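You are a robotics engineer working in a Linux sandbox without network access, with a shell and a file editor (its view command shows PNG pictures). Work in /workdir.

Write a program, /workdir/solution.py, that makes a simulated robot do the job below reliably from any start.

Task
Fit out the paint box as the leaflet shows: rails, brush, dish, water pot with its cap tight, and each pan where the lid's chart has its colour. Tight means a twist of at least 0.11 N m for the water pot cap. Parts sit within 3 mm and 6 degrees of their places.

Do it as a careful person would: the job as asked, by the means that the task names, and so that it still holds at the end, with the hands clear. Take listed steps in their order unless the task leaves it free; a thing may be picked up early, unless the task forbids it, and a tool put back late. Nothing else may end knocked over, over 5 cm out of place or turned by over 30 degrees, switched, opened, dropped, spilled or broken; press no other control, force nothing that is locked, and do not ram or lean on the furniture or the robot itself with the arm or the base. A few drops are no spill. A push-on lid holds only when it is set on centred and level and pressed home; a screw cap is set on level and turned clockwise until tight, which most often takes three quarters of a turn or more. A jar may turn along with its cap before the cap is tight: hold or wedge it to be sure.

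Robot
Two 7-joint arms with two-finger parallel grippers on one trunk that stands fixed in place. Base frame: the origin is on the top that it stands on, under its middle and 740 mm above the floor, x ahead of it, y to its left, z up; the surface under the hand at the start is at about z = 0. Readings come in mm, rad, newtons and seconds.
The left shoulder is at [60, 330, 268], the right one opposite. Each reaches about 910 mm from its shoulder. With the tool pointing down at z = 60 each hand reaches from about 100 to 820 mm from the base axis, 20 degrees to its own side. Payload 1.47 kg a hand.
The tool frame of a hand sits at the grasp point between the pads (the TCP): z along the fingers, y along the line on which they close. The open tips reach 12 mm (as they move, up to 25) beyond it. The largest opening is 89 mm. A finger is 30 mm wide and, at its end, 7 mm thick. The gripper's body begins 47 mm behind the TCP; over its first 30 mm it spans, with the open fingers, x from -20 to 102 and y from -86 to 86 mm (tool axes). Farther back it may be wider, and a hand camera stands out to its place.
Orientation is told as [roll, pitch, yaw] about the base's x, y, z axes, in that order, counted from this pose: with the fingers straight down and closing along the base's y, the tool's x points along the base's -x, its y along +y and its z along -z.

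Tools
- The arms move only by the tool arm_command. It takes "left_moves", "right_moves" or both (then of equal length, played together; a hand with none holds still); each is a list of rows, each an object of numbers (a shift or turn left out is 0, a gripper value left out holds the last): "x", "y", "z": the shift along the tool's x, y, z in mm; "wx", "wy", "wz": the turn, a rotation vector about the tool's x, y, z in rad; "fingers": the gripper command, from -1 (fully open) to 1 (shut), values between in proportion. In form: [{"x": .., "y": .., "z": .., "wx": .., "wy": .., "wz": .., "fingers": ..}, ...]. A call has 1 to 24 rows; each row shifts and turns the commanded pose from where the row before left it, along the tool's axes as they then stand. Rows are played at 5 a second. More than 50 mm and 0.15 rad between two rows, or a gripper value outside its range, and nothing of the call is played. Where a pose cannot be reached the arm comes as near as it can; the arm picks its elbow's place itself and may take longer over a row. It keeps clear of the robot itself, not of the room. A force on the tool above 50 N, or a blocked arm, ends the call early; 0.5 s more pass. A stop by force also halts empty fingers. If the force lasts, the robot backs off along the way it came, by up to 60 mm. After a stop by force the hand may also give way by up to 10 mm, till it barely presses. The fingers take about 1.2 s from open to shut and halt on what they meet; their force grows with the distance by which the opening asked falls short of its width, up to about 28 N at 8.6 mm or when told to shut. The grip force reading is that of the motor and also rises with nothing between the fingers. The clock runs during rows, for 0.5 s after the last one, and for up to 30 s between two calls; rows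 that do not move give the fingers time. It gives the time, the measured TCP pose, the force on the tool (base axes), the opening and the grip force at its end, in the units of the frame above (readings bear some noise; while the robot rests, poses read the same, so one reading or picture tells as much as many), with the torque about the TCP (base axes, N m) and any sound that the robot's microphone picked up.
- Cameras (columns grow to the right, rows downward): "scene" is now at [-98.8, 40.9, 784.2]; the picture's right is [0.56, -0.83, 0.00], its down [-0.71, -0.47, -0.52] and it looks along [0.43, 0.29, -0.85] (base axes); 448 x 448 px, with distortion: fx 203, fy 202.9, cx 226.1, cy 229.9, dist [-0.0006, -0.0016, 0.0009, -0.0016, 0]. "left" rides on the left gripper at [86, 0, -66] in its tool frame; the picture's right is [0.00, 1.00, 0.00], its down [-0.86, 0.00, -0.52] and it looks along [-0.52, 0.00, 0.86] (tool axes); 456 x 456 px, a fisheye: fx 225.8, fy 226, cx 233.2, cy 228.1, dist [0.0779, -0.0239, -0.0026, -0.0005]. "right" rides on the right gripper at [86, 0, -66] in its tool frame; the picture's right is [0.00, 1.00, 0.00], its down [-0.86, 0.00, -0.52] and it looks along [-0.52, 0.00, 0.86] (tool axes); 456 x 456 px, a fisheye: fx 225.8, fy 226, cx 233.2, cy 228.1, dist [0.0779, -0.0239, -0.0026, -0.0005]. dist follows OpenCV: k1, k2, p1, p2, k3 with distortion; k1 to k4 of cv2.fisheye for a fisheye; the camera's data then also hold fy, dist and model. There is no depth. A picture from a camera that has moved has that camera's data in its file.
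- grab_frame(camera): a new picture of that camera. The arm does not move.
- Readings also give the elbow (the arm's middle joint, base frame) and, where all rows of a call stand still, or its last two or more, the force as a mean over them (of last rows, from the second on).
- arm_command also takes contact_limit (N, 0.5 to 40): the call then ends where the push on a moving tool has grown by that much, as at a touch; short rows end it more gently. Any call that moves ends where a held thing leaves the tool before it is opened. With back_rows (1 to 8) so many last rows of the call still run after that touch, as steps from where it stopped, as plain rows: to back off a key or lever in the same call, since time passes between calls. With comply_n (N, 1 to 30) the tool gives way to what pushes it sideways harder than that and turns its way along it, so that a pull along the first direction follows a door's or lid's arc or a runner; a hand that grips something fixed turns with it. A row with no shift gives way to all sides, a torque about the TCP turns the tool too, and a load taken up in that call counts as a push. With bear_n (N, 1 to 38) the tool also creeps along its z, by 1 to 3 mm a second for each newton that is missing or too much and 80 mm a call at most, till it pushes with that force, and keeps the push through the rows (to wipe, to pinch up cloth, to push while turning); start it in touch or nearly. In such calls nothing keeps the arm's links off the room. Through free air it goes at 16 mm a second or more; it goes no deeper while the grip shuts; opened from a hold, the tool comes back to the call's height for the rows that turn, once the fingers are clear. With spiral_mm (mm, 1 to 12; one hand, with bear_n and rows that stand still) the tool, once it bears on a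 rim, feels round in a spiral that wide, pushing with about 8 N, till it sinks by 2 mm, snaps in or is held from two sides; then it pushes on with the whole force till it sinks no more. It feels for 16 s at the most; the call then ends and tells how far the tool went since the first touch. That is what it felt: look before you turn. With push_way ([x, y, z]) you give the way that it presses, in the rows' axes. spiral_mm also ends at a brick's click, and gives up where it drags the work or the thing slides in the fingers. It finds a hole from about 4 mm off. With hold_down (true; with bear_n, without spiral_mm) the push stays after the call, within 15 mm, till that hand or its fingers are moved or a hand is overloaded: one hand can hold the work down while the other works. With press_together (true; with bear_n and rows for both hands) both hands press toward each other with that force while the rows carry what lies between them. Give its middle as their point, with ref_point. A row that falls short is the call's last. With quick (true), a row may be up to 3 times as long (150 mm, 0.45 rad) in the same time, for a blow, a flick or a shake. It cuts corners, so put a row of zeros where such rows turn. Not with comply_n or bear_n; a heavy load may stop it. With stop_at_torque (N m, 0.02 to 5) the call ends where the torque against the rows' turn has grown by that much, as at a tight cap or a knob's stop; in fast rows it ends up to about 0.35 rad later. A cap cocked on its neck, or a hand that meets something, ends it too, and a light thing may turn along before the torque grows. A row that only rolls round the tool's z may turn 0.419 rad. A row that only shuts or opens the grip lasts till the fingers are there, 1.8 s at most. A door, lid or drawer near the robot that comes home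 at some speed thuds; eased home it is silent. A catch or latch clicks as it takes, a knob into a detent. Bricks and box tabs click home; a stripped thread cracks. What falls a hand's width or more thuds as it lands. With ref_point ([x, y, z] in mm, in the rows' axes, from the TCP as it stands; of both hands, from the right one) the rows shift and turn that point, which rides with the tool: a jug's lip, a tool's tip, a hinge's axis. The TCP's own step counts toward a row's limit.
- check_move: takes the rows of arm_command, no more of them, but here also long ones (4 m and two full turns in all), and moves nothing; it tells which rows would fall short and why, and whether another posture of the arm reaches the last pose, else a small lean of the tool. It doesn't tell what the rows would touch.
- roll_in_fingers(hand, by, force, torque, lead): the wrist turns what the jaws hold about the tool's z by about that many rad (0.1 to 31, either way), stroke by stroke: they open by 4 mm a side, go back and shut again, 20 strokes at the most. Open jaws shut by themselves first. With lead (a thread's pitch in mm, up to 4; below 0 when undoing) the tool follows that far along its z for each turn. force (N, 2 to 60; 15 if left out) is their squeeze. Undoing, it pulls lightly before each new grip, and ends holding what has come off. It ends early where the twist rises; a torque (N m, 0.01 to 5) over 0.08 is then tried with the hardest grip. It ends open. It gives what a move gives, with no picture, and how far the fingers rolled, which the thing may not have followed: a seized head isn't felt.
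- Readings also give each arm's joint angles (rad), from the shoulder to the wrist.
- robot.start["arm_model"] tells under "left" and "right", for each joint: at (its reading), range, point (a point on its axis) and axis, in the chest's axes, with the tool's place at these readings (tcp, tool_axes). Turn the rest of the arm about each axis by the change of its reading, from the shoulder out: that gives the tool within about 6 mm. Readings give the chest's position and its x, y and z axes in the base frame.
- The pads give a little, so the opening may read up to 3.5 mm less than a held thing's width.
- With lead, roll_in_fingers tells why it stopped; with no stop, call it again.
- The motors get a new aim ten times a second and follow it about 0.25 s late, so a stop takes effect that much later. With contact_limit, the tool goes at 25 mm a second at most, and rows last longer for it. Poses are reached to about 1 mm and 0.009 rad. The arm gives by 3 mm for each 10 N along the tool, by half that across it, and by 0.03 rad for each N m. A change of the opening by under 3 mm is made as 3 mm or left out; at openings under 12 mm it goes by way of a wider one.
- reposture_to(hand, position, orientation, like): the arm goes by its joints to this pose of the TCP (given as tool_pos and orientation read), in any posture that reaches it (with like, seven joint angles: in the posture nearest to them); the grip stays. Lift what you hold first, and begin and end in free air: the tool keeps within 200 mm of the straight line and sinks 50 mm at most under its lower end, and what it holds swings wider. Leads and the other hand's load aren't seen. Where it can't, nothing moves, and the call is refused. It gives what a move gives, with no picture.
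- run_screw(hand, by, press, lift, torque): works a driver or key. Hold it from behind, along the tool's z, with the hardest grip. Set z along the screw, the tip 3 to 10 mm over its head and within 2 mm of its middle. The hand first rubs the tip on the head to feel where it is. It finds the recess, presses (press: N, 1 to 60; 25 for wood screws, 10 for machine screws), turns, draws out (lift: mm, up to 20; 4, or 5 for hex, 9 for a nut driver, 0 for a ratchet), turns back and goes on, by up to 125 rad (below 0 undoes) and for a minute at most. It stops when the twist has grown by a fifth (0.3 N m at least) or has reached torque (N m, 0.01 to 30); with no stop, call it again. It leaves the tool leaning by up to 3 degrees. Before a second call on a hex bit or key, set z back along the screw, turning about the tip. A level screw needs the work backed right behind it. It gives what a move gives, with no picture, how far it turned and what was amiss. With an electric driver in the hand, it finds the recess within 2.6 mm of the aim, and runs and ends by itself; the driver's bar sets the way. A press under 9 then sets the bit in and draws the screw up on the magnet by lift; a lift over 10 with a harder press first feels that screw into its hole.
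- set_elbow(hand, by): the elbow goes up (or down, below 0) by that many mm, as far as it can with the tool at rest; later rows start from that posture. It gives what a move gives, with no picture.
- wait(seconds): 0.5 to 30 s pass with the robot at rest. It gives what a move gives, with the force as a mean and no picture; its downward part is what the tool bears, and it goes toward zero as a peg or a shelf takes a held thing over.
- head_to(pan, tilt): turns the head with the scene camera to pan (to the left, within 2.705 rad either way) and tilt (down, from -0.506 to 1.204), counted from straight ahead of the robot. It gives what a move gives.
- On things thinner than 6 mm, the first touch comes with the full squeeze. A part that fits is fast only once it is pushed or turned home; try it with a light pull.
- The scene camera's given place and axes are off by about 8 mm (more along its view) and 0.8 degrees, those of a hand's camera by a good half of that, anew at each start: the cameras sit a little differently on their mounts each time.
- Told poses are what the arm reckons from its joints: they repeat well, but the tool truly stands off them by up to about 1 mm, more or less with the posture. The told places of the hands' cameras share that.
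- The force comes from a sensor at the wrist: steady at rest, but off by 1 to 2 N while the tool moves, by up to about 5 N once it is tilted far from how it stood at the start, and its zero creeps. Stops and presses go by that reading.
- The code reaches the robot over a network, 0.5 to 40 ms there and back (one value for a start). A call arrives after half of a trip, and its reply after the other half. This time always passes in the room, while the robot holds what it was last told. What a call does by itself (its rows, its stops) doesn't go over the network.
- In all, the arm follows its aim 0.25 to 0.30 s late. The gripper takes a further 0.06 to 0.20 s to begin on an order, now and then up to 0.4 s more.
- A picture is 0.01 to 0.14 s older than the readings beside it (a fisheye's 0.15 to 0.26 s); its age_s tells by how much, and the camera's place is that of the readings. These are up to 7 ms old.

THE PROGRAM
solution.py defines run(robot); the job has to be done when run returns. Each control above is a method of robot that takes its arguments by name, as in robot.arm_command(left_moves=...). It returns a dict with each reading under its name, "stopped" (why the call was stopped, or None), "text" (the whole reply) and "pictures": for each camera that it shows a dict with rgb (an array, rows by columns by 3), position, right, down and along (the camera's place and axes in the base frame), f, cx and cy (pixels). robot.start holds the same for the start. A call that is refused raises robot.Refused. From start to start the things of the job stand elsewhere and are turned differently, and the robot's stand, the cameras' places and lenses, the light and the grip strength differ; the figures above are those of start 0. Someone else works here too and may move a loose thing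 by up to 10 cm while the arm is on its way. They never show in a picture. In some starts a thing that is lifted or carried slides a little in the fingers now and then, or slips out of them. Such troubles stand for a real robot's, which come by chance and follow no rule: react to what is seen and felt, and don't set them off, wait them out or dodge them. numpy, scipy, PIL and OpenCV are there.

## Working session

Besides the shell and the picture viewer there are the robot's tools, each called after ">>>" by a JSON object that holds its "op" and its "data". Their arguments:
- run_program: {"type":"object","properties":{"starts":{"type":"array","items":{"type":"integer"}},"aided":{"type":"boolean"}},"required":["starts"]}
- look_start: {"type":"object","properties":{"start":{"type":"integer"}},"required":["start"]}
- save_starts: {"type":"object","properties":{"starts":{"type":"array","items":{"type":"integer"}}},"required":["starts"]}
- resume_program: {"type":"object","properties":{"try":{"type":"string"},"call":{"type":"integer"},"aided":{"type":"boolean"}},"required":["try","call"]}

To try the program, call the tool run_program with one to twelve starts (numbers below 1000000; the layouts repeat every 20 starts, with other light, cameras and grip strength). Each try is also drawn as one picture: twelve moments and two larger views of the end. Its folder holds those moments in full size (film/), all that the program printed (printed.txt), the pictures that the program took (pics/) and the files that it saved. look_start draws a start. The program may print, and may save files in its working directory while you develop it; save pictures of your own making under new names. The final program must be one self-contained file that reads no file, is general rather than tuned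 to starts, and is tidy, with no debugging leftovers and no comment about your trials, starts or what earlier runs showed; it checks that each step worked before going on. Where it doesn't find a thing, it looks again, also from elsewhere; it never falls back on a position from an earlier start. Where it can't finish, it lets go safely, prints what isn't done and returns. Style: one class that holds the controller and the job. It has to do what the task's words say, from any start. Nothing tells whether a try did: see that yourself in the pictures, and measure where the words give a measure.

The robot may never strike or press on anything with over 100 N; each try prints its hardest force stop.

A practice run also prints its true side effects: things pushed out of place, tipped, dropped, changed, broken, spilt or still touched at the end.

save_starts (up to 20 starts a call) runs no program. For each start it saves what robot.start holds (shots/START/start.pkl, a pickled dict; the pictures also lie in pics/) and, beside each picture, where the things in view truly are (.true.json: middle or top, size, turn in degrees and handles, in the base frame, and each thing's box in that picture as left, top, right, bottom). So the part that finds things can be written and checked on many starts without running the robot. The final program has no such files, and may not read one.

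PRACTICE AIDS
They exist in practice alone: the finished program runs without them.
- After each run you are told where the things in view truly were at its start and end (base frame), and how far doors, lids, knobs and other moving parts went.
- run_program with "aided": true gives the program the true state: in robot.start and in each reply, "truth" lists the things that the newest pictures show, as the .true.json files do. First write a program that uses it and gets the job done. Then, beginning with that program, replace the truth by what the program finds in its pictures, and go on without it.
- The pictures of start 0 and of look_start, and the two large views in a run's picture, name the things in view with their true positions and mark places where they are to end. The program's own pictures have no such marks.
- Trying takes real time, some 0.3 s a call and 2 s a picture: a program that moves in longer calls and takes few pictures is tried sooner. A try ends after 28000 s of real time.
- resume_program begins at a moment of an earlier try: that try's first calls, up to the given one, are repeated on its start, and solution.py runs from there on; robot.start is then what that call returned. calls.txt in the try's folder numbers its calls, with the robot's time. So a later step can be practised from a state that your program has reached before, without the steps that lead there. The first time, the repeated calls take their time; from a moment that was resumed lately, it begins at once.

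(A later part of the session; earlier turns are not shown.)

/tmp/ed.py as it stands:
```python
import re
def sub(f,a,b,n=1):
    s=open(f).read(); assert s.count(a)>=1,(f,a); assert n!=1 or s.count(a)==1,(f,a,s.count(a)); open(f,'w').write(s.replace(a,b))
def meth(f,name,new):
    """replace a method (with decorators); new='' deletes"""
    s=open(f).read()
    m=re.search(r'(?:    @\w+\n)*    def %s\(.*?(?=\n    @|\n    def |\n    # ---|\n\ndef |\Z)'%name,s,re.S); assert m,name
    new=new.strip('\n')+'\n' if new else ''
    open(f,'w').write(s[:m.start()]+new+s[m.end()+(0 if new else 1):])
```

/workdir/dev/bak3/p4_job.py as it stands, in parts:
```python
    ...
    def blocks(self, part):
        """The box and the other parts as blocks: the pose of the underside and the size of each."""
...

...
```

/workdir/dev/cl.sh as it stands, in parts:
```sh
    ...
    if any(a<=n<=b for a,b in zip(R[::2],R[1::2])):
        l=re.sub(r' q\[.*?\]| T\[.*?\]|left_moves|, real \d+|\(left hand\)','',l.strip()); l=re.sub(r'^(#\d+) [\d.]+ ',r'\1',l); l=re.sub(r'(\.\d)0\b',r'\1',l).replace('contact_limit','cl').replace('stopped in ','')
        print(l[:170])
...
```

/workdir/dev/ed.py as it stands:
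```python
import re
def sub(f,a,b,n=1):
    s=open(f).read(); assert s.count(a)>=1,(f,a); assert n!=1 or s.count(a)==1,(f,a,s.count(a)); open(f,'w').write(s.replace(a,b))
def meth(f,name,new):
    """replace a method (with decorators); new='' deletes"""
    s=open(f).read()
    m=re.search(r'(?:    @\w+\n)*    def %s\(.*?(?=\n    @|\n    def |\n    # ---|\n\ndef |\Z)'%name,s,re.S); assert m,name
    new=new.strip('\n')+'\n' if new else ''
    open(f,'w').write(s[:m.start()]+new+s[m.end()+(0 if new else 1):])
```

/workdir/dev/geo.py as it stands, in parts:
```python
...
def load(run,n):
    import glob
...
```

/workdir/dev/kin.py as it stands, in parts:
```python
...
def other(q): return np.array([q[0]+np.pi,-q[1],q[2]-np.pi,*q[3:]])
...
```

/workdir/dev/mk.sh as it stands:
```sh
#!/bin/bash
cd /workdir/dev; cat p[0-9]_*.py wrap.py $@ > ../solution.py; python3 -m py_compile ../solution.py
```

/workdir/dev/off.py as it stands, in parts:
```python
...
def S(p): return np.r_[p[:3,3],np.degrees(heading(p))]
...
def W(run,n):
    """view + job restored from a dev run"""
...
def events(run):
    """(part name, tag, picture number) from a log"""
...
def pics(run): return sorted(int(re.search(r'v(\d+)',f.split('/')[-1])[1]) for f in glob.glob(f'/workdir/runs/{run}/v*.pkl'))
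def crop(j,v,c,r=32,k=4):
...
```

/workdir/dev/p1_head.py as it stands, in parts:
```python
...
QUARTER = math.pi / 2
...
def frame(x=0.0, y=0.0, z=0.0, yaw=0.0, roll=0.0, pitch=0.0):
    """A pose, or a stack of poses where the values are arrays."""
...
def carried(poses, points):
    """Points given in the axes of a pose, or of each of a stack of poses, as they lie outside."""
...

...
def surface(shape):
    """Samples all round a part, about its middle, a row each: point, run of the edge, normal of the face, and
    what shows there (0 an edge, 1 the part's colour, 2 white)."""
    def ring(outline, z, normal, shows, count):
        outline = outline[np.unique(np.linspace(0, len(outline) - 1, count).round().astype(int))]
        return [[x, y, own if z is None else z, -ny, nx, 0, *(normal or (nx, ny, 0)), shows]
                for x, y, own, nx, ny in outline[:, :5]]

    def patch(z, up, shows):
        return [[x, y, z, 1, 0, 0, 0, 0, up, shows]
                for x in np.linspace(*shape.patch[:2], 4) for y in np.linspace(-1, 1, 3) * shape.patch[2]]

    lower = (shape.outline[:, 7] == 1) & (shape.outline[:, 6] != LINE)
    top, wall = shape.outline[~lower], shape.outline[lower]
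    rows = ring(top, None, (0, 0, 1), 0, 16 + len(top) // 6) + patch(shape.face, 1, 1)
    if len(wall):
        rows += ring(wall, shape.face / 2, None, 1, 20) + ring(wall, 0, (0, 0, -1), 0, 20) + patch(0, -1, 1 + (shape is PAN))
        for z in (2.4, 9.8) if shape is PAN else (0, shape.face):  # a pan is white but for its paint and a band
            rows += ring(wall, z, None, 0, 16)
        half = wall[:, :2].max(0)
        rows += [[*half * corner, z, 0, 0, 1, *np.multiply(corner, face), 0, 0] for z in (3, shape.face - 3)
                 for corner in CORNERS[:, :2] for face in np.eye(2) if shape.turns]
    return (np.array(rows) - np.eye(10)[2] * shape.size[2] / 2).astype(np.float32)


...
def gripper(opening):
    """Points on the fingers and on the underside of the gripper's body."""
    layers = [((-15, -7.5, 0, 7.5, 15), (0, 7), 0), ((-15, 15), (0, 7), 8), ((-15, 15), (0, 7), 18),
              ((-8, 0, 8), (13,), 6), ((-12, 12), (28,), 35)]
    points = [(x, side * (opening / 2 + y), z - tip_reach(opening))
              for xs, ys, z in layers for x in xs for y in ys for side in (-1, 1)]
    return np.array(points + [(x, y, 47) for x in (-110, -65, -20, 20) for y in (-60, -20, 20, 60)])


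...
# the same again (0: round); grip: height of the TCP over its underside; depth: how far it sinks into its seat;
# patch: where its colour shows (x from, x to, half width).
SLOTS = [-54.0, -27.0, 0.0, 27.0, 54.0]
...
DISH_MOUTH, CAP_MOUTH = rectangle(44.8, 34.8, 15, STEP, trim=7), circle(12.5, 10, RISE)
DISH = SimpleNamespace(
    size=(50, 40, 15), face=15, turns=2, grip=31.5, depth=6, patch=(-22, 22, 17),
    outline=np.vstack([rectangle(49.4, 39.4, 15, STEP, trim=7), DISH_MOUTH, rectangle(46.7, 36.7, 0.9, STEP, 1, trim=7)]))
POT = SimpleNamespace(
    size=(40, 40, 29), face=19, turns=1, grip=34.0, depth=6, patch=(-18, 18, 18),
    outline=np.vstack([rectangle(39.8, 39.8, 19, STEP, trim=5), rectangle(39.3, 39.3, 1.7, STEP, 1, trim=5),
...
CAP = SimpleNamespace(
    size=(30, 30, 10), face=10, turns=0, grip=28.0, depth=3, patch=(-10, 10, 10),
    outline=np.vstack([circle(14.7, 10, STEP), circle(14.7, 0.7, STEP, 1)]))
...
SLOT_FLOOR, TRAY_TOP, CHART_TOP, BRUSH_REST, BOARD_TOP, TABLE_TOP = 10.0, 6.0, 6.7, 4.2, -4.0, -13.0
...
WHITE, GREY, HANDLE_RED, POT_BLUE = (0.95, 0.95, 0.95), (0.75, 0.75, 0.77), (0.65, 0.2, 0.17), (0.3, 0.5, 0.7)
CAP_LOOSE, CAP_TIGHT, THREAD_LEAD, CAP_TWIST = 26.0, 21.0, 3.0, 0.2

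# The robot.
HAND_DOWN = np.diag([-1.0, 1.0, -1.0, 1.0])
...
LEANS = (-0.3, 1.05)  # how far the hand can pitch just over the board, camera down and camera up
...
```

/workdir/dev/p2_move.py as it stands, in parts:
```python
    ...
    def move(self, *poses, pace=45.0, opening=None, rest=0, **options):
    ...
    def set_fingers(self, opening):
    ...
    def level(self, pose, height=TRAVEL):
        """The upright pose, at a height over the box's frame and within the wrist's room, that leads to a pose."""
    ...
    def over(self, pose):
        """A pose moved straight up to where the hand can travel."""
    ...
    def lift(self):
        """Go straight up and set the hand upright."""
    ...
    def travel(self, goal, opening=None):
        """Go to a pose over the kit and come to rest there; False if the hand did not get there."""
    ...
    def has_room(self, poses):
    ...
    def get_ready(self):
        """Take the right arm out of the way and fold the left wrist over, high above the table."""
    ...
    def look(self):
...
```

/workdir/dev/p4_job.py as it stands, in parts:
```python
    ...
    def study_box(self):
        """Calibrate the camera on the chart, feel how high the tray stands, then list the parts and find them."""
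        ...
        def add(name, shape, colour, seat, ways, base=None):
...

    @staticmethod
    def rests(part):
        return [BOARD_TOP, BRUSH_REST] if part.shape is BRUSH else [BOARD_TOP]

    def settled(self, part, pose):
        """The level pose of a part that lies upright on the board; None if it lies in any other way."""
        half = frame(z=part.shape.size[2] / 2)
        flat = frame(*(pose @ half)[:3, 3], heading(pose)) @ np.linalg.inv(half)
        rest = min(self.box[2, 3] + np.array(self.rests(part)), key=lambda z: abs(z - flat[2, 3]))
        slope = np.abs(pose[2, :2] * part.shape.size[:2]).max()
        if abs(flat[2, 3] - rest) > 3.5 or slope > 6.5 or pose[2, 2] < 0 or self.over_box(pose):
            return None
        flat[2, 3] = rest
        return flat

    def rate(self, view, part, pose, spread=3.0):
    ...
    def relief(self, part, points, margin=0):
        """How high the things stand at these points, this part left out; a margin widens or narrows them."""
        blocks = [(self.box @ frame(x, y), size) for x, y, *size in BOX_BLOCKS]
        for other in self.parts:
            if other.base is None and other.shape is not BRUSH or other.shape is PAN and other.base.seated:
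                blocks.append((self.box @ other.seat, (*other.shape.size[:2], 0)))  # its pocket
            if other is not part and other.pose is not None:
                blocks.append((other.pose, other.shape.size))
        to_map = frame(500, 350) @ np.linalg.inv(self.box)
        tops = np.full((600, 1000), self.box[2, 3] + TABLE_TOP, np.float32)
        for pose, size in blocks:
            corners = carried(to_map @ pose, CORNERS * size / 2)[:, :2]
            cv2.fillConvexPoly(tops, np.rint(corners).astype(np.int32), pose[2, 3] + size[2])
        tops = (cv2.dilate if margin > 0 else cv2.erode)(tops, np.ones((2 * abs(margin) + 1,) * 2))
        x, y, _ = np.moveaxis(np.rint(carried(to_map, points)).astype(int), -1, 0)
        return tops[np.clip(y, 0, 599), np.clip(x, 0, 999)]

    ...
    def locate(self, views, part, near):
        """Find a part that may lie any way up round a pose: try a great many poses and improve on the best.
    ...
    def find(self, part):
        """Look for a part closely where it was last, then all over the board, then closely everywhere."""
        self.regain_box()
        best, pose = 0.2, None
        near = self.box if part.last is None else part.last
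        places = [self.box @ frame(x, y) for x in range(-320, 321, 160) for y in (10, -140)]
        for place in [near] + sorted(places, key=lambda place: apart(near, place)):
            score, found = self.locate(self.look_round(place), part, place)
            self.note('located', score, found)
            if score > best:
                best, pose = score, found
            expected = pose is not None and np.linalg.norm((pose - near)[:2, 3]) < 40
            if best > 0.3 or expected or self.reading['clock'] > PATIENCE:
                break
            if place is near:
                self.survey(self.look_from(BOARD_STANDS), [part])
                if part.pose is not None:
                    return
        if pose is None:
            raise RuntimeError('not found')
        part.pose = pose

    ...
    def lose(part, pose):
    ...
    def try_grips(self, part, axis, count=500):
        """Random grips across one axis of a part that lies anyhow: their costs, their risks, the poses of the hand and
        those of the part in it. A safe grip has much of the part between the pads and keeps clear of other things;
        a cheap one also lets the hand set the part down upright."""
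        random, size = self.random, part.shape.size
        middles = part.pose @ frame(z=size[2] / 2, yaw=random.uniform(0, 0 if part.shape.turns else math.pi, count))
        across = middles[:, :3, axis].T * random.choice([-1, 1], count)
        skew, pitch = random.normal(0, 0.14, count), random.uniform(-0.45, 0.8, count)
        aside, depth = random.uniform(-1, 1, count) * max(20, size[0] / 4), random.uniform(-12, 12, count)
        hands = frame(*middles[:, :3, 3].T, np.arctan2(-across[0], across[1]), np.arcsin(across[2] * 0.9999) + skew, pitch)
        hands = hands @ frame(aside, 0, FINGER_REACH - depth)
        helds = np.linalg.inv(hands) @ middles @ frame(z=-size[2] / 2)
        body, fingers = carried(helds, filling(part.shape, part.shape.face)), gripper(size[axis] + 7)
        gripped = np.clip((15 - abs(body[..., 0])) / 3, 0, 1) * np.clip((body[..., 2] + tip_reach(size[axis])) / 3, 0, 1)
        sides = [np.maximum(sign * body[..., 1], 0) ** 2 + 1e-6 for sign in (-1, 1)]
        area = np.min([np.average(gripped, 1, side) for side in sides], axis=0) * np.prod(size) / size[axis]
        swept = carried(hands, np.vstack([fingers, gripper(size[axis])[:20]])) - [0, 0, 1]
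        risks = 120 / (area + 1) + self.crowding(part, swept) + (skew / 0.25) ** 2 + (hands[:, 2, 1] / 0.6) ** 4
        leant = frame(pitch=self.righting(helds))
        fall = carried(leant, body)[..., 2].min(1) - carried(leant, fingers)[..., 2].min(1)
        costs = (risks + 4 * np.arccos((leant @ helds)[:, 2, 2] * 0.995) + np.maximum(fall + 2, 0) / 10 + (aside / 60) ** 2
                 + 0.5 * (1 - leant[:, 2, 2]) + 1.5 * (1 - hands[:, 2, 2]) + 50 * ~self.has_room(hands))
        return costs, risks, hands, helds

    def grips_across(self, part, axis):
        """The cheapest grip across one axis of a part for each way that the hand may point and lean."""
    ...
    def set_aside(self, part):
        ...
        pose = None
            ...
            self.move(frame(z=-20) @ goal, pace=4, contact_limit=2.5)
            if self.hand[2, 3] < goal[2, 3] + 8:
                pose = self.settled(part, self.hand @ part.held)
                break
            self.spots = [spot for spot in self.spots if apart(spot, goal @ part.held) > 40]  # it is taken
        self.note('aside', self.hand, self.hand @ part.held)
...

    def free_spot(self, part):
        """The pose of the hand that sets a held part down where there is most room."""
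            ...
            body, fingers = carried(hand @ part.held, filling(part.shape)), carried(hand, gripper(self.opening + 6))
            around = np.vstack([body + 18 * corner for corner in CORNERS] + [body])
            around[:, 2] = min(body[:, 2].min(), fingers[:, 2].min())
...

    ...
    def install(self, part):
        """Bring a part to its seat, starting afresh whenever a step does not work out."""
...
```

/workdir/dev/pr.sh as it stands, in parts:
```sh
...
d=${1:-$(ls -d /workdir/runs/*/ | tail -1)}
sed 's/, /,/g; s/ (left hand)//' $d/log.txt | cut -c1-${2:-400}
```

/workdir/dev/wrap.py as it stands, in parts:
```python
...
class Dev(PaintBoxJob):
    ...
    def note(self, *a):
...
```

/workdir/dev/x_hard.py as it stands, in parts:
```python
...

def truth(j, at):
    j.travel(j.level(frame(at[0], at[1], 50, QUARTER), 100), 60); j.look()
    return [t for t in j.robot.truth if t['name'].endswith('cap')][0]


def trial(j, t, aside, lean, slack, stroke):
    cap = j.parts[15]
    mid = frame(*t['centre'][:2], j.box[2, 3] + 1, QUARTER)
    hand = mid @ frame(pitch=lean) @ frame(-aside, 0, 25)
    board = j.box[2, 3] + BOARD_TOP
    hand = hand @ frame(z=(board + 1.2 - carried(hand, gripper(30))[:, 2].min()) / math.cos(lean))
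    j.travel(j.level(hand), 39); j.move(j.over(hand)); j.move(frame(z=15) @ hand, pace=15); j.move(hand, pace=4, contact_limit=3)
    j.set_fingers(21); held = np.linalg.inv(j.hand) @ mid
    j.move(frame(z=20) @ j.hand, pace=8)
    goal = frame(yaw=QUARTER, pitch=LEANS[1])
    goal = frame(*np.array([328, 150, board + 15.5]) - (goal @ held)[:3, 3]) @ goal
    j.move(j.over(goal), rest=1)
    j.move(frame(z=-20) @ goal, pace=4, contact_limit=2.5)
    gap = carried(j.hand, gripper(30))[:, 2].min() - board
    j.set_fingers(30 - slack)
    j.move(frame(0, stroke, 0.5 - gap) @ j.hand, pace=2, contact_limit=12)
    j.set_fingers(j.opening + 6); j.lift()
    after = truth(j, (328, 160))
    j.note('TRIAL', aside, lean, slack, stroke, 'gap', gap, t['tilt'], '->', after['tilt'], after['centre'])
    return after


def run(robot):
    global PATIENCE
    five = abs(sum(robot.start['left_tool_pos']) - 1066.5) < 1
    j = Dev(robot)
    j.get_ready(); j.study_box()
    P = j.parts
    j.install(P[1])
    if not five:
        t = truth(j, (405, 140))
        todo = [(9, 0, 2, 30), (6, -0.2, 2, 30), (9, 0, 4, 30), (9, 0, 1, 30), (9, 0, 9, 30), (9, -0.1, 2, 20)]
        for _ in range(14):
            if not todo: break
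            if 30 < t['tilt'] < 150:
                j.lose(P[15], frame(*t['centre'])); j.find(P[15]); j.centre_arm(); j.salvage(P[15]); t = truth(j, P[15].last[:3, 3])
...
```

```bash
cd /workdir/dev; cat > /tmp/a.py <<'E'
from ed import *
f='p1_head.py'
sub(f,'''    return np.array(points + [(x, y, 47) for x in (-110, -65, -20, 20) for y in (-60, -20, 20, 60)])''',
'''    body = [(x, y, 47) for x in (-110, -65, -20, 20) for y in (-60, -20, 20, 60)]
    return np.array(points + body + [(58, y, z) for y in (-25, 0, 25) for z in range(74, 110, 7)])''')
sub(f,'"""Points on the fingers and on the underside of the gripper\'s body."""','"""Points on the fingers and on those faces of the gripper\'s body that may come low."""')
sub(f,'''        half = wall[:, :2].max(0)
''','''        if shape is CAP:
            rows += ring(CAP_MOUTH, 0, (0, 0, -1), 0, 20)
        half = wall[:, :2].max(0)
''')
f='p4_job.py'
sub(f,'''                blocks.append((other.pose, other.shape.size))
''','''                blocks += [(other.pose, size) for size in getattr(other.shape, 'steps', [other.shape.size])]
''')
sub(f,"expected = pose is not None and np","expected = pose is not None and not part.misses and not part.drags and np")
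f='p1_head.py'
sub(f,"depth=6, patch=(-22, 22, 17),","depth=6, patch=(-22, 22, 17), steps=[(50, 40, 15), (44, 34, 2)],")
sub(f,"depth=6, patch=(-18, 18, 18),","depth=6, patch=(-18, 18, 18), steps=[(40, 40, 19), (22, 22, 29)],")
sub(f,"# patch: where its colour shows (x from, x to, half width).","# patch: where its colour shows (x from, x to, half width); steps: extents of the levels of an uneven top.")
E
python3 - < /tmp/a.py
cat > t_loc2.py <<'E'
from off import *
def cases(run,k,nm):
    P=pics(run); out=[]
    for part,tag,n in events(run):
        if tag=='located':
            ms=[m for m in P if m<=n][-4:]
            T=[t for m in ms for t in W(run,m)[1].truth if t['name'].endswith(nm)]
            if T: out.append((run,k,T[-1],ms))
    return out
def test(c):
    run,k,t,ms=c
    j,v=W(run,ms[-1]); views=[W(run,m)[1] for m in ms]; p=j.parts[k]; p.misses=[]
    s,pose=j.locate(views,p,frame(*np.add(t['centre'][:2],(15,-10)),0,QUARTER))
    c=(pose@frame(z=p.shape.size[2]/2))[:3,3]
    sp,tu,f=j.dbg; far=np.linalg.norm(sp-t['centre'],axis=1)>8; opp=~far&(tu[:,:,2]@pose[:3,2]<0)
    return '%s %d %s %s t%d->%.0f e%.1f up%s s%.2f near %.2f opp %.2f far %.2f'%(run,ms[-1],t['name'][:5],t['centre'],t['tilt'],np.degrees(np.arccos(pose[2,2])),np.linalg.norm(c-t['centre']),pose[:3,2],s,(f*~far).max(),(f*opp).max(),(f*far).max())
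def many(C):
    from multiprocessing import get_context
    cv2.setNumThreads(1)
    with get_context('fork').Pool(2) as P: print('\n'.join(P.map(test,C,1)))
def show(C,r=40,k=3):
    cv2.imwrite('/tmp/o.png',np.vstack([np.hstack([crop(*W(run,m),t['centre'],r=r,k=k) for m in ms]) for run,_,t,ms in C])[...,::-1])
E
cat > /tmp/a.py <<'E'
from t_loc2 import *
C=cases('028_start6',15,'cap')[-3:]+[c for c in cases('027_start6',15,'cap') if c[3][-1]==229]+[c for c in cases('028_start5',8,'black paint pan') if c[3][-1] in (204,227,268,342)]
many(C); show([C[i] for i in (0,1,4,7)])
E
python3 - < /tmp/a.py
```

```text
028_start6 143 water [329.0, 164.0, 24.0] t90->4 e105.3 up[0.04 0.06 1.  ] s0.30 near 0.00 opp 0.00 far 0.30
028_start6 203 water [326.0, 165.0, 24.0] t90->39 e130.3 up[-0.23  0.59  0.78] s0.26 near 0.21 opp 0.21 far 0.26
028_start6 221 water [326.0, 165.0, 24.0] t90->9 e108.1 up[0.1  0.13 0.99] s0.30 near 0.00 opp 0.00 far 0.30
027_start6 229 water [325.0, 153.0, 24.0] t85->89 e9.6 up[-0.08  1.    0.02] s0.28 near 0.23 opp 0.18 far 0.28
028_start5 204 black [200.0, 317.0, 27.0] t90->94 e1.9 up[ 0.75 -0.66 -0.07] s0.40 near 0.40 opp 0.35 far 0.28
028_start5 227 black [200.0, 317.0, 27.0] t90->88 e1.2 up[ 0.71 -0.7   0.04] s0.32 near 0.32 opp 0.27 far 0.29
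028_start5 268 black [202.0, 316.0, 27.0] t90->96 e2.3 up[ 0.81 -0.57 -0.11] s0.33 near 0.33 opp 0.30 far 0.29
028_start5 342 black [199.0, 311.0, 27.0] t90->97 e1.5 up[ 0.75 -0.66 -0.12] s0.39 near 0.39 opp 0.32 far 0.28
```

View /tmp/o.png

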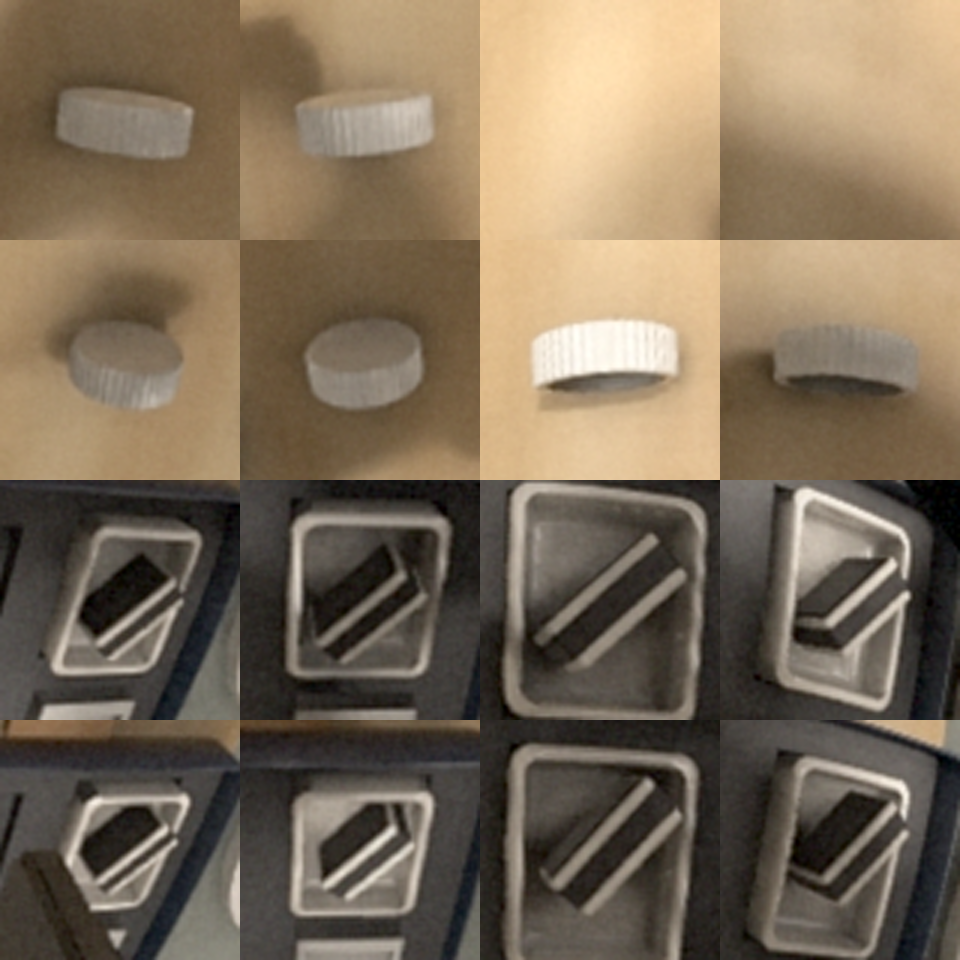

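```bash
cd /workdir/dev; cat > /tmp/a.py <<'E'
from ed import *
sub('p1_head.py','''        if shape is CAP:
            rows += ring(CAP_MOUTH, 0, (0, 0, -1), 0, 20)
''','')
open('x_swivel.py','w').write('''

def truth(j, at):
    j.travel(j.level(frame(at[0], at[1], 50, QUARTER), 100), 60); j.look()
    return [t for t in j.robot.truth if t['name'].endswith('cap')][0]


def trial(j, t, aside, lean, slack, stroke, sink=1.0, out=LEANS[1]):
    mid = frame(*t['centre'][:2], j.box[2, 3] + 1, QUARTER)
    board = j.box[2, 3] + BOARD_TOP
    rim = 30 < t['tilt'] < 150
    if rim:
        mid = frame(*t['centre'], QUARTER); lean = 0.8; out = -0.25
    hand = mid @ frame(pitch=lean) @ frame(-aside, 0, 20)
    if not rim:
        hand = hand @ frame(z=(board + 1.2 - carried(hand, gripper(30))[:, 2].min()) / math.cos(lean))
    j.travel(j.level(hand), 39); j.move(j.over(hand)); j.move(frame(z=15) @ hand, pace=15); j.move(hand, pace=4, contact_limit=3)
    j.set_fingers(21); held = np.linalg.inv(j.hand) @ mid
    j.move(frame(z=20) @ j.hand, pace=8)
    goal = frame(yaw=QUARTER, pitch=out)
    goal = frame(*np.array([328, 80, board + 15.5]) - (goal @ held)[:3, 3]) @ goal
    j.move(j.over(goal), rest=1)
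    j.move(frame(z=-20) @ goal, pace=4, contact_limit=2.5)
    gap = carried(j.hand, gripper(30))[:, 2].min() - board
    if stroke and not rim:
        j.set_fingers(30 - slack)
        j.move(frame(0, stroke, (0.5 - gap) * sink) @ j.hand, pace=2, contact_limit=12)
    j.set_fingers(j.opening + 6); j.lift()
    after = truth(j, (328, 90))
    j.note('TRIAL', aside, lean, slack, stroke, sink, 'gap', gap, t['tilt'], '->', after['tilt'], after['centre'])
    return after


def run(robot):
    five = abs(sum(robot.start['left_tool_pos']) - 1066.5) < 1
    j = Dev(robot)
    j.get_ready(); j.study_box()
    j.install(j.parts[1])
    t = truth(j, (405, 140))
    todo = [(9, 0, 2, 30), (9, 0, 4, 30), (9, 0, 1, 30), (9, 0, 9, 30), (6, -0.2, 2, 30), (9, 0, 2, 45), (9, 0, 2, 30)]
    if five: todo = [(12, 0, 2, 30), (12, 0, 4, 30), (12, 0, 1, 30), (12, 0, 2, 45), (12, 0, 9, 45), (10, -0.15, 2, 45), (12, 0, 2, 20)]
    for _ in range(15):
        if not todo: break
        t = trial(j, t, *(todo.pop(0) if t['tilt'] > 150 else (9, 0, 2, 30)))
''')
E
python3 - < /tmp/a.py; ./mk.sh x_swivel.py
```

```text
(no output)
```

>>> {"op": "run_program", "data": {"starts": [5,6], "aided": true}}

```text
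start 5: the program ran to its end; ended at 481 s after 262 calls; force stops 0; side effects: none; picture: runs/029_start5/film.png
truly, at the start (base frame, mm): pan rail middle [328.0, 630.0, 16.0], turned -90.0 degrees; pan rail middle [328.0, 150.0, 16.0], turned -90.0 degrees; yellow paint pan middle [255.0, 590.0, 15.0], turned -90.0 degrees; orange paint pan middle [190.0, 100.0, 15.0], turned -90.0 degrees; red paint pan middle [190.0, 620.0, 15.0], turned -90.0 degrees; pink paint pan middle [255.0, 130.0, 15.0], turned -90.0 degrees; purple paint pan middle [190.0, 220.0, 15.0], turned -90.0 degrees; blue paint pan middle [255.0, 650.0, 15.0], turned -90.0 degrees; teal paint pan middle [190.0, 160.0, 15.0], turned -90.0 degrees; green paint pan middle [190.0, 560.0, 15.0], turned -90.0 degrees; brown paint pan middle [255.0, 190.0, 15.0], turned -90.0 degrees; black paint pan middle [190.0, 680.0, 15.0], turned -90.0 degrees; red travel brush middle [400.0, 630.0, 23.0], turned -90.0 degrees; square mixing dish middle [405.0, 75.0, 17.0], turned -90.0 degrees; square water pot middle [405.0, 200.0, 24.0], turned -90.0 degrees; water pot cap middle [405.0, 140.0, 14.0], turned -90.0 degrees
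truly, at the end (base frame, mm): pan rail middle [328.0, 630.0, 16.0], turned -90.0 degrees; pan rail middle [199.0, 424.0, 20.0], turned -90.0 degrees; yellow paint pan middle [255.0, 590.0, 15.0], turned -90.0 degrees; orange paint pan middle [190.0, 100.0, 15.0], turned -90.0 degrees; red paint pan middle [190.0, 620.0, 15.0], turned -90.0 degrees; pink paint pan middle [255.0, 130.0, 15.0], turned -90.0 degrees; purple paint pan middle [190.0, 220.0, 15.0], turned -90.0 degrees; blue paint pan middle [255.0, 650.0, 15.0], turned -90.0 degrees; teal paint pan middle [190.0, 160.0, 15.0], turned -90.0 degrees; green paint pan middle [190.0, 560.0, 15.0], turned -90.0 degrees; brown paint pan middle [255.0, 190.0, 15.0], turned -90.0 degrees; black paint pan middle [190.0, 680.0, 15.0], turned -90.0 degrees; red travel brush middle [400.0, 630.0, 23.0], turned -90.0 degrees; square mixing dish middle [405.0, 75.0, 17.0], turned -90.0 degrees; square water pot middle [405.0, 200.0, 24.0], turned -90.0 degrees; water pot cap middle [329.0, 67.0, 14.0], turned -89.0 degrees

start 6: the program ran to its end; ended at 365 s after 204 calls; force stops 0; side effects: none; picture: runs/029_start6/film.png
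truly, at the start (base frame, mm): pan rail middle [328.0, 630.0, 16.0], turned -90.0 degrees; pan rail middle [328.0, 150.0, 16.0], turned -90.0 degrees; yellow paint pan middle [255.0, 590.0, 15.0], turned -90.0 degrees; orange paint pan middle [190.0, 100.0, 15.0], turned -90.0 degrees; red paint pan middle [190.0, 620.0, 15.0], turned -90.0 degrees; pink paint pan middle [255.0, 130.0, 15.0], turned -90.0 degrees; purple paint pan middle [190.0, 220.0, 15.0], turned -90.0 degrees; blue paint pan middle [255.0, 650.0, 15.0], turned -90.0 degrees; teal paint pan middle [190.0, 160.0, 15.0], turned -90.0 degrees; green paint pan middle [190.0, 560.0, 15.0], turned -90.0 degrees; brown paint pan middle [255.0, 190.0, 15.0], turned -90.0 degrees; black paint pan middle [190.0, 680.0, 15.0], turned -90.0 degrees; red travel brush middle [400.0, 630.0, 23.0], turned -90.0 degrees; square mixing dish middle [405.0, 75.0, 17.0], turned -90.0 degrees; square water pot middle [405.0, 200.0, 24.0], turned -90.0 degrees; water pot cap middle [405.0, 140.0, 14.0], turned -90.0 degrees
truly, at the end (base frame, mm): pan rail middle [328.0, 630.0, 16.0], turned -90.0 degrees; pan rail middle [198.0, 423.0, 20.0], turned -90.0 degrees; yellow paint pan middle [255.0, 590.0, 15.0], turned -90.0 degrees; orange paint pan middle [190.0, 100.0, 15.0], turned -90.0 degrees; red paint pan middle [190.0, 620.0, 15.0], turned -90.0 degrees; pink paint pan middle [255.0, 130.0, 15.0], turned -90.0 degrees; purple paint pan middle [190.0, 220.0, 15.0], turned -90.0 degrees; blue paint pan middle [255.0, 650.0, 15.0], turned -90.0 degrees; teal paint pan middle [190.0, 160.0, 15.0], turned -90.0 degrees; green paint pan middle [190.0, 560.0, 15.0], turned -90.0 degrees; brown paint pan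 middle [255.0, 190.0, 15.0], turned -90.0 degrees; black paint pan middle [190.0, 680.0, 15.0], turned -90.0 degrees; red travel brush middle [400.0, 630.0, 23.0], turned -90.0 degrees; square mixing dish middle [405.0, 75.0, 17.0], turned -90.0 degrees; square water pot middle [405.0, 200.0, 24.0], turned -90.0 degrees; water pot cap middle [327.0, 116.0, 14.0], turned -78.0 degrees
```

```bash
cd /workdir/dev; for s in 5 6; do grep -E "TRIAL|contact_limit=12" ../runs/029_start$s/log.txt | sed 's/q\[.*\]//; s/.*contact_limit=12//; s/\[-*0.0. 1.0. 1.5.\]//; s/stopped in //; s/(left hand)//' | awk '/TRIAL/{print $0, p; p=""; next}{p=$0}' | sed -E 's/([0-9]\.[0-9])0/\1/g'; done
```

```text
TRIAL 9 0 2 30 1.0 gap 9.02 0 -> 0 [328.0 68.0 14.0]  [328.8 123.9 35.1]  F[0.3 -0.4 0.4] T[0.08 0.02 -0.02] op28.5  
TRIAL 9 0 2 30 1.0 gap 9.3 0 -> 0 [329.0 67.0 14.0]  [328.2 124.3 34.7]  F[0.1 -0.7 0.5] T[0.07 0.02 0.0] op27.5  
TRIAL 9 0 2 30 1.0 gap 8.85 0 -> 0 [329.0 68.0 14.0]  [328.5 124.4 34.5]  F[0.1 -0.4 0.6] T[0.08 0.01 -0.01] op28.5  
TRIAL 9 0 2 30 1.0 gap 8.34 0 -> 0 [329.0 65.0 14.0]  [328.2 123.5 34.7]  F[-0.3 -1.6 2.9] T[0.0 -0.03 -0.02] op27.5  
TRIAL 9 0 2 30 1.0 gap 8.85 0 -> 180 [328.0 116.0 14.0]  [327.7 123.1 35.1]  F[-0.4 -0.9 1.7] T[0.02 0.04 -0.03] op29.6  
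TRIAL 12 0 2 30 1.0 gap 11.0 180 -> 0 [327.0 117.0 14.0]  [328.0 121.9 36.2]  F[0.0 -0.7 4.8] T[0.0 0.02 -0.04] op29.6  
TRIAL 9 0 2 30 1.0 gap 8.94 0 -> 180 [329.0 115.0 14.0]  [328.1 125.0 35.4]  F[0.6 -1.2 2.0] T[0.01 0.07 -0.1] op29.6  
TRIAL 12 0 4 30 1.0 gap 12.37 180 -> 90 [325.0 103.0 24.0]  [327.5 120.5 38.9]  F[0.9 -3.6 10.6] T[-0.21 0.05 -0.07] op28.5  
TRIAL 9 0.8 2 30 1.0 gap 1.11 90 -> 180 [329.0 76.0 14.0] 
TRIAL 12 0 1 30 1.0 gap 11.48 180 -> 180 [328.0 68.0 14.0]  [327.8 122.3 34.7]  F[0.6 -0.1 0.2] T[0.03 0.04 -0.07] op28.8  
TRIAL 12 0 2 45 1.0 gap 10.35 180 -> 0 [329.0 124.0 14.0]  [328.3 135.7 34.6]  F[1.2 -1.4 2.6] T[-0.07 0.03 -0.07] op29.6  
TRIAL 9 0 2 30 1.0 gap 8.85 0 -> 180 [328.0 116.0 14.0]  [327.5 123.3 35.0]  F[-0.6 -0.1 4.2] T[-0.09 0.1 -0.12] op29.6  
TRIAL 12 0 9 45 1.0 gap 11.1 180 -> 180 [326.0 81.0 14.0]  [326.4 107.8 45.0]  F[0.8 0.5 1.3] T[0.0 0.06 -0.09] op29.6  row 13 : touch
TRIAL 10 -0.15 2 45 1.0 gap 11.69 180 -> 0 [328.0 121.0 14.0]  [327.5 139.9 35.7]  F[0.8 -0.3 -0.1] T[0.01 0.05 -0.09] op28.8  
TRIAL 9 0 2 30 1.0 gap 8.97 0 -> 0 [329.0 67.0 14.0]  [328.6 124.3 34.7]  F[1.1 -0.5 0.2] T[0.06 0.07 -0.12] op28.5  
TRIAL 9 0 2 30 1.0 gap 8.31 0 -> 180 [328.0 119.0 14.0]  [328.4 124.1 34.7]  F[-0.1 -0.5 1.3] T[0.01 0.01 -0.06] op29.4  
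TRIAL 9 0 2 30 1.0 gap 8.5 180 -> 180 [329.0 68.0 14.0]  [328.4 124.3 35.2]  F[0.0 0.1 -0.2] T[-0.03 0.0 0.0] op28.5  
TRIAL 9 0 4 30 1.0 gap 8.72 180 -> 90 [327.0 105.0 24.0]  [328.3 122.9 37.8]  F[-0.2 -2.8 7.6] T[-0.25 0.03 -0.05] op28.5  
TRIAL 9 0.8 2 30 1.0 gap 0.35 90 -> 180 [329.0 78.0 14.0] 
TRIAL 9 0 1 30 1.0 gap 7.98 180 -> 180 [328.0 67.0 14.0]  [328.8 122.0 35.5]  F[0.2 -0.1 -0.2] T[-0.03 0.01 -0.04] op28.8  
TRIAL 9 0 9 30 1.0 gap 7.85 180 -> 90 [327.0 96.0 24.0]  [329.8 113.7 40.4]  F[1.5 1.0 3.9] T[0.0 0.01 -0.06] op28.8  row 14 : touch
TRIAL 9 0.8 2 30 1.0 gap 0.99 90 -> 180 [328.0 76.0 14.0] 
TRIAL 6 -0.2 2 30 1.0 gap 7.56 180 -> 180 [327.0 65.0 14.0]  [328.2 129.4 34.8]  F[0.0 0.0 -0.1] T[-0.02 0.0 0.0] op27.6  
TRIAL 9 0 2 45 1.0 gap 7.31 180 -> 0 [327.0 125.0 14.0]  [328.5 138.6 35.3]  F[0.3 0.3 0.4] T[0.01 0.01 -0.03] op29.4  
TRIAL 9 0 2 30 1.0 gap 8.52 0 -> 180 [328.0 115.0 14.0]  [328.3 124.2 35.1]  F[0.9 -0.8 2.3] T[-0.05 0.03 -0.07] op29.4  
TRIAL 9 0 2 30 1.0 gap 7.75 180 -> 0 [327.0 116.0 14.0]  [328.1 122.6 35.4]  F[0.2 -0.1 2.0] T[-0.03 0.0 -0.04] op29.4  
```

```bash
cd /workdir/dev; cat > /tmp/a.py <<'E'
from ed import *
f='p4_job.py'
sub(f,'''        costs = (risks + 4 * np.arccos((leant @ helds)[:, 2, 2] * 0.995) + np.maximum(fall + 2, 0) / 10 + (aside / 60) ** 2
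                 + 0.5 * (1 - leant[:, 2, 2]) + 1.5 * (1 - hands[:, 2, 2]) + 50 * ~self.has_room(hands))
''','''        tilts = np.arccos((leant @ helds)[:, 2, 2] * 0.995)
        costs = (risks + 4 * tilts + np.maximum(fall + 2, 0) / 10 + (aside / 60) ** 2
                 + 0.5 * (1 - leant[:, 2, 2]) + 1.5 * (1 - hands[:, 2, 2]) + 50 * ~self.has_room(hands))
        if part.shape is CAP:
            costs += (tilts > TOPPLING) * np.maximum(fall + 9, 0)  # it needs room to swivel
''')
sub(f,'''            if self.hand[2, 3] < goal[2, 3] + 8:
                pose = self.settled(part, self.hand @ part.held)
''','''            if self.hand[2, 3] < goal[2, 3] + 8:
                pose = self.settled(part, self.hand @ part.held)
                self.swivel(part)
''')
sub(f,'''    def free_spot(self, part):''','''    @staticmethod
    def stroke(part, hand):
        """How far a held part is drawn along as it is set down: only a cap that would drop back on its top needs that."""
        topples = part.shape is CAP and (hand @ part.held)[2, 2] < math.cos(TOPPLING)
        return topples * 50 * hand[:3, 2] * [1, 1, 0]

    def swivel(self, part):
        """Draw a part along on its rim, if it needs that, so that it swivels upright in a slack grip."""
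        stroke = self.stroke(part, self.hand)
        if stroke.any():
            stroke[2] = self.box[2, 3] + BOARD_TOP + 0.5 - carried(self.hand, gripper(self.opening))[:, 2].min()
            self.set_fingers(part.shape.size[0] - 2.5)
            self.move(frame(*stroke) @ self.hand, pace=2, contact_limit=12)

    def free_spot(self, part):''')
sub(f,'''            around = np.vstack([body + 18 * corner''','''            fingers = np.vstack([fingers + share * self.stroke(part, hand) for share in (0, 0.5, 1)])
            around = np.vstack([body + 18 * corner''')
sub('p1_head.py',"CAP_LOOSE, CAP_TIGHT, THREAD_LEAD, CAP_TWIST = 26.0, 21.0, 3.0, 0.2\n","CAP_LOOSE, CAP_TIGHT, THREAD_LEAD, CAP_TWIST = 26.0, 21.0, 3.0, 0.2\nTOPPLING = 1.25  # set down with more tilt than this, the cap does not drop upright by itself\n")
s=open('x_swivel.py').read(); s=s[:s.index('def run(robot)')]+'''def run(robot):
    global PATIENCE
    five = abs(sum(robot.start['left_tool_pos']) - 1066.5) < 0.05
    j = Dev(robot)
    if not five:
        return j.run()
    j.get_ready(); j.study_box()
    for k in (1, 13, 14): j.install(j.parts[k])
    t = truth(j, (405, 140))
    for _ in range(6):
        if t['tilt'] < 150: t = trial(j, t, 10, 0, 2.5, 45)
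    j.lose(j.parts[15], frame(*t['centre']))
    PATIENCE = j.reading['clock'] + 400
    j.install(j.parts[15])
'''
open('x_swivel.py','w').write(s)
import pickle; print(sum(pickle.load(open('/workdir/shots/5/start.pkl','rb'))['left_tool_pos']))
E
python3 - < /tmp/a.py
cat > /tmp/a.py <<'E'
from off import *
j,v=W('027_start6',262); p=j.parts[15]; p.pose=p.pose@frame(z=10,roll=math.pi); j.reaches=lambda g,*a:j.has_room(g)
G=[g for a in range(3) for g in j.grips_across(p,a)]; G.sort(key=lambda g:g.cost)
for g in G[:4]: print('%.2f %.2f'%(g.cost,g.risk),S(g.hand),S(g.held),np.degrees(np.arccos(g.held[2,2])).round())
p.held=G[0].held; t=time.time(); h=j.free_spot(p); print(S(h),j.stroke(p,h),time.time()-t)
E
python3 - < /tmp/a.py; ./mk.sh x_swivel.py
```

```text
1066.5
9.38 1.08 [337.97 157.32  36.74 159.09] [  9.7    0.05 -18.63  90.  ] 175.0
9.47 0.84 [ 331.23  169.35   35.41 -118.55] [  9.1    0.13 -16.41  -0.  ] 178.0
9.49 1.04 [334.6  154.98  36.62 134.82] [  8.66   0.18 -18.03   0.09] 177.0
9.52 0.89 [318.99 164.86  36.02 -27.16] [  8.34   0.11 -17.45 -90.  ] 177.0
[388.56 139.08  44.52 179.83] [-43.37   0.13   0.  ] 0.6523597240447998
```

>>> {"op": "run_program", "data": {"starts": [5,31], "aided": true}}

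```text
start 5: the program ran to its end; ended at 667 s after 330 calls; force stops 0; side effects: none; picture: runs/030_start5/film.png
truly, at the start (base frame, mm): pan rail middle [328.0, 630.0, 16.0], turned -90.0 degrees; pan rail middle [328.0, 150.0, 16.0], turned -90.0 degrees; yellow paint pan middle [255.0, 590.0, 15.0], turned -90.0 degrees; orange paint pan middle [190.0, 100.0, 15.0], turned -90.0 degrees; red paint pan middle [190.0, 620.0, 15.0], turned -90.0 degrees; pink paint pan middle [255.0, 130.0, 15.0], turned -90.0 degrees; purple paint pan middle [190.0, 220.0, 15.0], turned -90.0 degrees; blue paint pan middle [255.0, 650.0, 15.0], turned -90.0 degrees; teal paint pan middle [190.0, 160.0, 15.0], turned -90.0 degrees; green paint pan middle [190.0, 560.0, 15.0], turned -90.0 degrees; brown paint pan middle [255.0, 190.0, 15.0], turned -90.0 degrees; black paint pan middle [190.0, 680.0, 15.0], turned -90.0 degrees; red travel brush middle [400.0, 630.0, 23.0], turned -90.0 degrees; square mixing dish middle [405.0, 75.0, 17.0], turned -90.0 degrees; square water pot middle [405.0, 200.0, 24.0], turned -90.0 degrees; water pot cap middle [405.0, 140.0, 14.0], turned -90.0 degrees
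truly, at the end (base frame, mm): pan rail middle [328.0, 630.0, 16.0], turned -90.0 degrees; pan rail middle [198.0, 425.0, 20.0], turned -90.0 degrees; yellow paint pan middle [255.0, 590.0, 15.0], turned -90.0 degrees; orange paint pan middle [190.0, 100.0, 15.0], turned -90.0 degrees; red paint pan middle [190.0, 620.0, 15.0], turned -90.0 degrees; pink paint pan middle [255.0, 130.0, 15.0], turned -90.0 degrees; purple paint pan middle [190.0, 220.0, 15.0], turned -90.0 degrees; blue paint pan middle [255.0, 650.0, 15.0], turned -90.0 degrees; teal paint pan middle [190.0, 160.0, 15.0], turned -90.0 degrees; green paint pan middle [190.0, 560.0, 15.0], turned -90.0 degrees; brown paint pan middle [255.0, 190.0, 15.0], turned -90.0 degrees; black paint pan middle [190.0, 680.0, 15.0], turned -90.0 degrees; red travel brush middle [400.0, 630.0, 23.0], turned -90.0 degrees; square mixing dish middle [199.0, 317.0, 21.0], turned -90.0 degrees; square water pot middle [257.0, 317.0, 28.0], turned -90.0 degrees; water pot cap middle [257.0, 317.0, 39.0], turned -105.0 degrees

start 31: the program ran to its end; ended at 649 s after 431 calls; force stops 0; side effects: none; picture: runs/030_start31/film.png
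truly, at the start (base frame, mm): pan rail middle [328.0, 630.0, 16.0], turned -90.0 degrees; pan rail middle [328.0, 150.0, 16.0], turned -90.0 degrees; yellow paint pan middle [255.0, 590.0, 15.0], turned -90.0 degrees; orange paint pan middle [190.0, 100.0, 15.0], turned -90.0 degrees; red paint pan middle [190.0, 620.0, 15.0], turned -90.0 degrees; pink paint pan middle [255.0, 130.0, 15.0], turned -90.0 degrees; purple paint pan middle [190.0, 220.0, 15.0], turned -90.0 degrees; blue paint pan middle [255.0, 650.0, 15.0], turned -90.0 degrees; teal paint pan middle [190.0, 160.0, 15.0], turned -90.0 degrees; green paint pan middle [190.0, 560.0, 15.0], turned -90.0 degrees; brown paint pan middle [255.0, 190.0, 15.0], turned -90.0 degrees; black paint pan middle [190.0, 680.0, 15.0], turned -90.0 degrees; red travel brush middle [400.0, 630.0, 23.0], turned -90.0 degrees; square mixing dish middle [405.0, 75.0, 17.0], turned -90.0 degrees; square water pot middle [405.0, 200.0, 24.0], turned -90.0 degrees; water pot cap middle [405.0, 140.0, 14.0], turned -90.0 degrees
truly, at the end (base frame, mm): pan rail middle [259.0, 425.0, 20.0], turned -90.0 degrees; pan rail middle [199.0, 424.0, 20.0], turned -90.0 degrees; yellow paint pan middle [260.0, 479.0, 29.0], turned -90.0 degrees; orange paint pan middle [260.0, 452.0, 29.0], turned -90.0 degrees; red paint pan middle [259.0, 425.0, 29.0], turned -89.0 degrees; pink paint pan middle [259.0, 398.0, 29.0], turned -90.0 degrees; purple paint pan middle [259.0, 371.0, 29.0], turned -90.0 degrees; blue paint pan middle [199.0, 478.0, 29.0], turned -91.0 degrees; teal paint pan middle [199.0, 451.0, 29.0], turned -91.0 degrees; green paint pan middle [198.0, 425.0, 29.0], turned -90.0 degrees; brown paint pan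 middle [198.0, 397.0, 29.0], turned -90.0 degrees; black paint pan middle [198.0, 370.0, 29.0], turned -90.0 degrees; red travel brush middle [229.0, 426.0, 33.0], turned -91.0 degrees; square mixing dish middle [200.0, 317.0, 21.0], turned -90.0 degrees; square water pot middle [258.0, 317.0, 28.0], turned -89.0 degrees; water pot cap middle [258.0, 317.0, 39.0], turned 91.0 degrees
truly, parts that move: paint box lid turns from 0 (shut) to 180 (open) degrees: 180 at the start, 180 to 180 on the way, 180 at the end
The paint box is fitted out and the cap is tight.
```

```bash
cd /workdir/dev; ./ev.sh 030_; cat ../runs/030_start31/printed.txt
```

```text
## 030_start31 431 calls; F (10, 262) hover>0.56 held>0.19 felt<1.0 sits>0.49,<1.8 final(12)>0.45,<2.0
   #31 backR: h0.95 g7.5/0.19 #41 MISSED #58 located 0.49 <316 724 9 89> #63 salvage 0.51 <316 717 36 89 t6> <4 -0 -28 0 t6> #73 aside <327 622 36 90 t6> <327 629 9 90 t2> h0.93 g1.0/0.86 g0.2/0.71 f(-0.1,-0.2,0.4) s(-0.0,-0.1)0.79
   #400 cap: h0.92 g-0.3/0.66 g0.7/0.43 f(0.6,0.2,-0.5) screwed 9.23 True s(-1.1,0.4)0.62 s(-1.7,0.6)0.77
## 030_start5 330 calls; F (9, 48) hover>0.53 held>0.60 felt<0.6 sits>0.75,<0.9 final(1)>0.00,<0.0
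   #72 water pot: h0.78 g-0.3/0.64 g-0.3/0.61 f(0.6,0.1,0.1) s(0.4,0.8)0.77 #109 TRIAL 10 0 2.50 45 1.00 gap 9.93 0 -> 180 [329.00 131.00 14.00]
   #109 cap None: #122 located 0.55 <329 131 8 -84 t4> h0.53 #127 OVERTURNED #129 salvage 1.12 <322 139 36 -54 t5> <8 -0 -19 180 t175> #141 aside <405 134 34 90 t60> <404 123 17 -90 t114> #156 located 0.44 <405 65 18 100 t174> #159 salvage 1.23 <401 55 37 67 t3> <10 0 -19 0 t173> {#171  stopped in row 16 (left hand): the held thing left the tool; the commanded} #171 aside <404 121 36 90 t60> <404 110 19 92 t113> #186 located 0.42 <405 75 18 99 t173> #189 salvage 0.93 <402 64 35 77 t2> <11 0 -17 -90 t172> #201 aside <405 132 35 89 t60> <404 124 16 -1 t112> #216 located 0.51 <403 121 19 53 t172> #219 salvage 1.23 <405 109 37 99 t6> <10 -0 -19 -89 t165> #231 aside <405 137 35 90 t60> <405 125 17 0 t105> #246 located 0.44 <404 124 8 132 t4> h0.62 #251 OVERTURNED #253 salvage 1.12 <405 111 36 91 t6> <10 -0 -18 -0 t174> {#265  stopped in row 16 (left hand): the held thing left the tool; the commanded} #265 aside <405 118 37 89 t60> <404 108 20 89 t114> #280 located 0.25 <411 108 15 -90 t102> #283 salvage 1.09 <411 93 38 92 t11> <10 -0 -25 -0 t90> #293 aside <404 95 34 89 t60> <404 78 14 87 t30> #308 located 0.54 <404 87 8 85> h0.90 g-0.8/0.79 g0.8/0.60 f(0.3,0.1,-0.6) screwed 9.48 True s(-0.1,-0.0)0.85
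The paint box is fitted out and the cap is tight.
```

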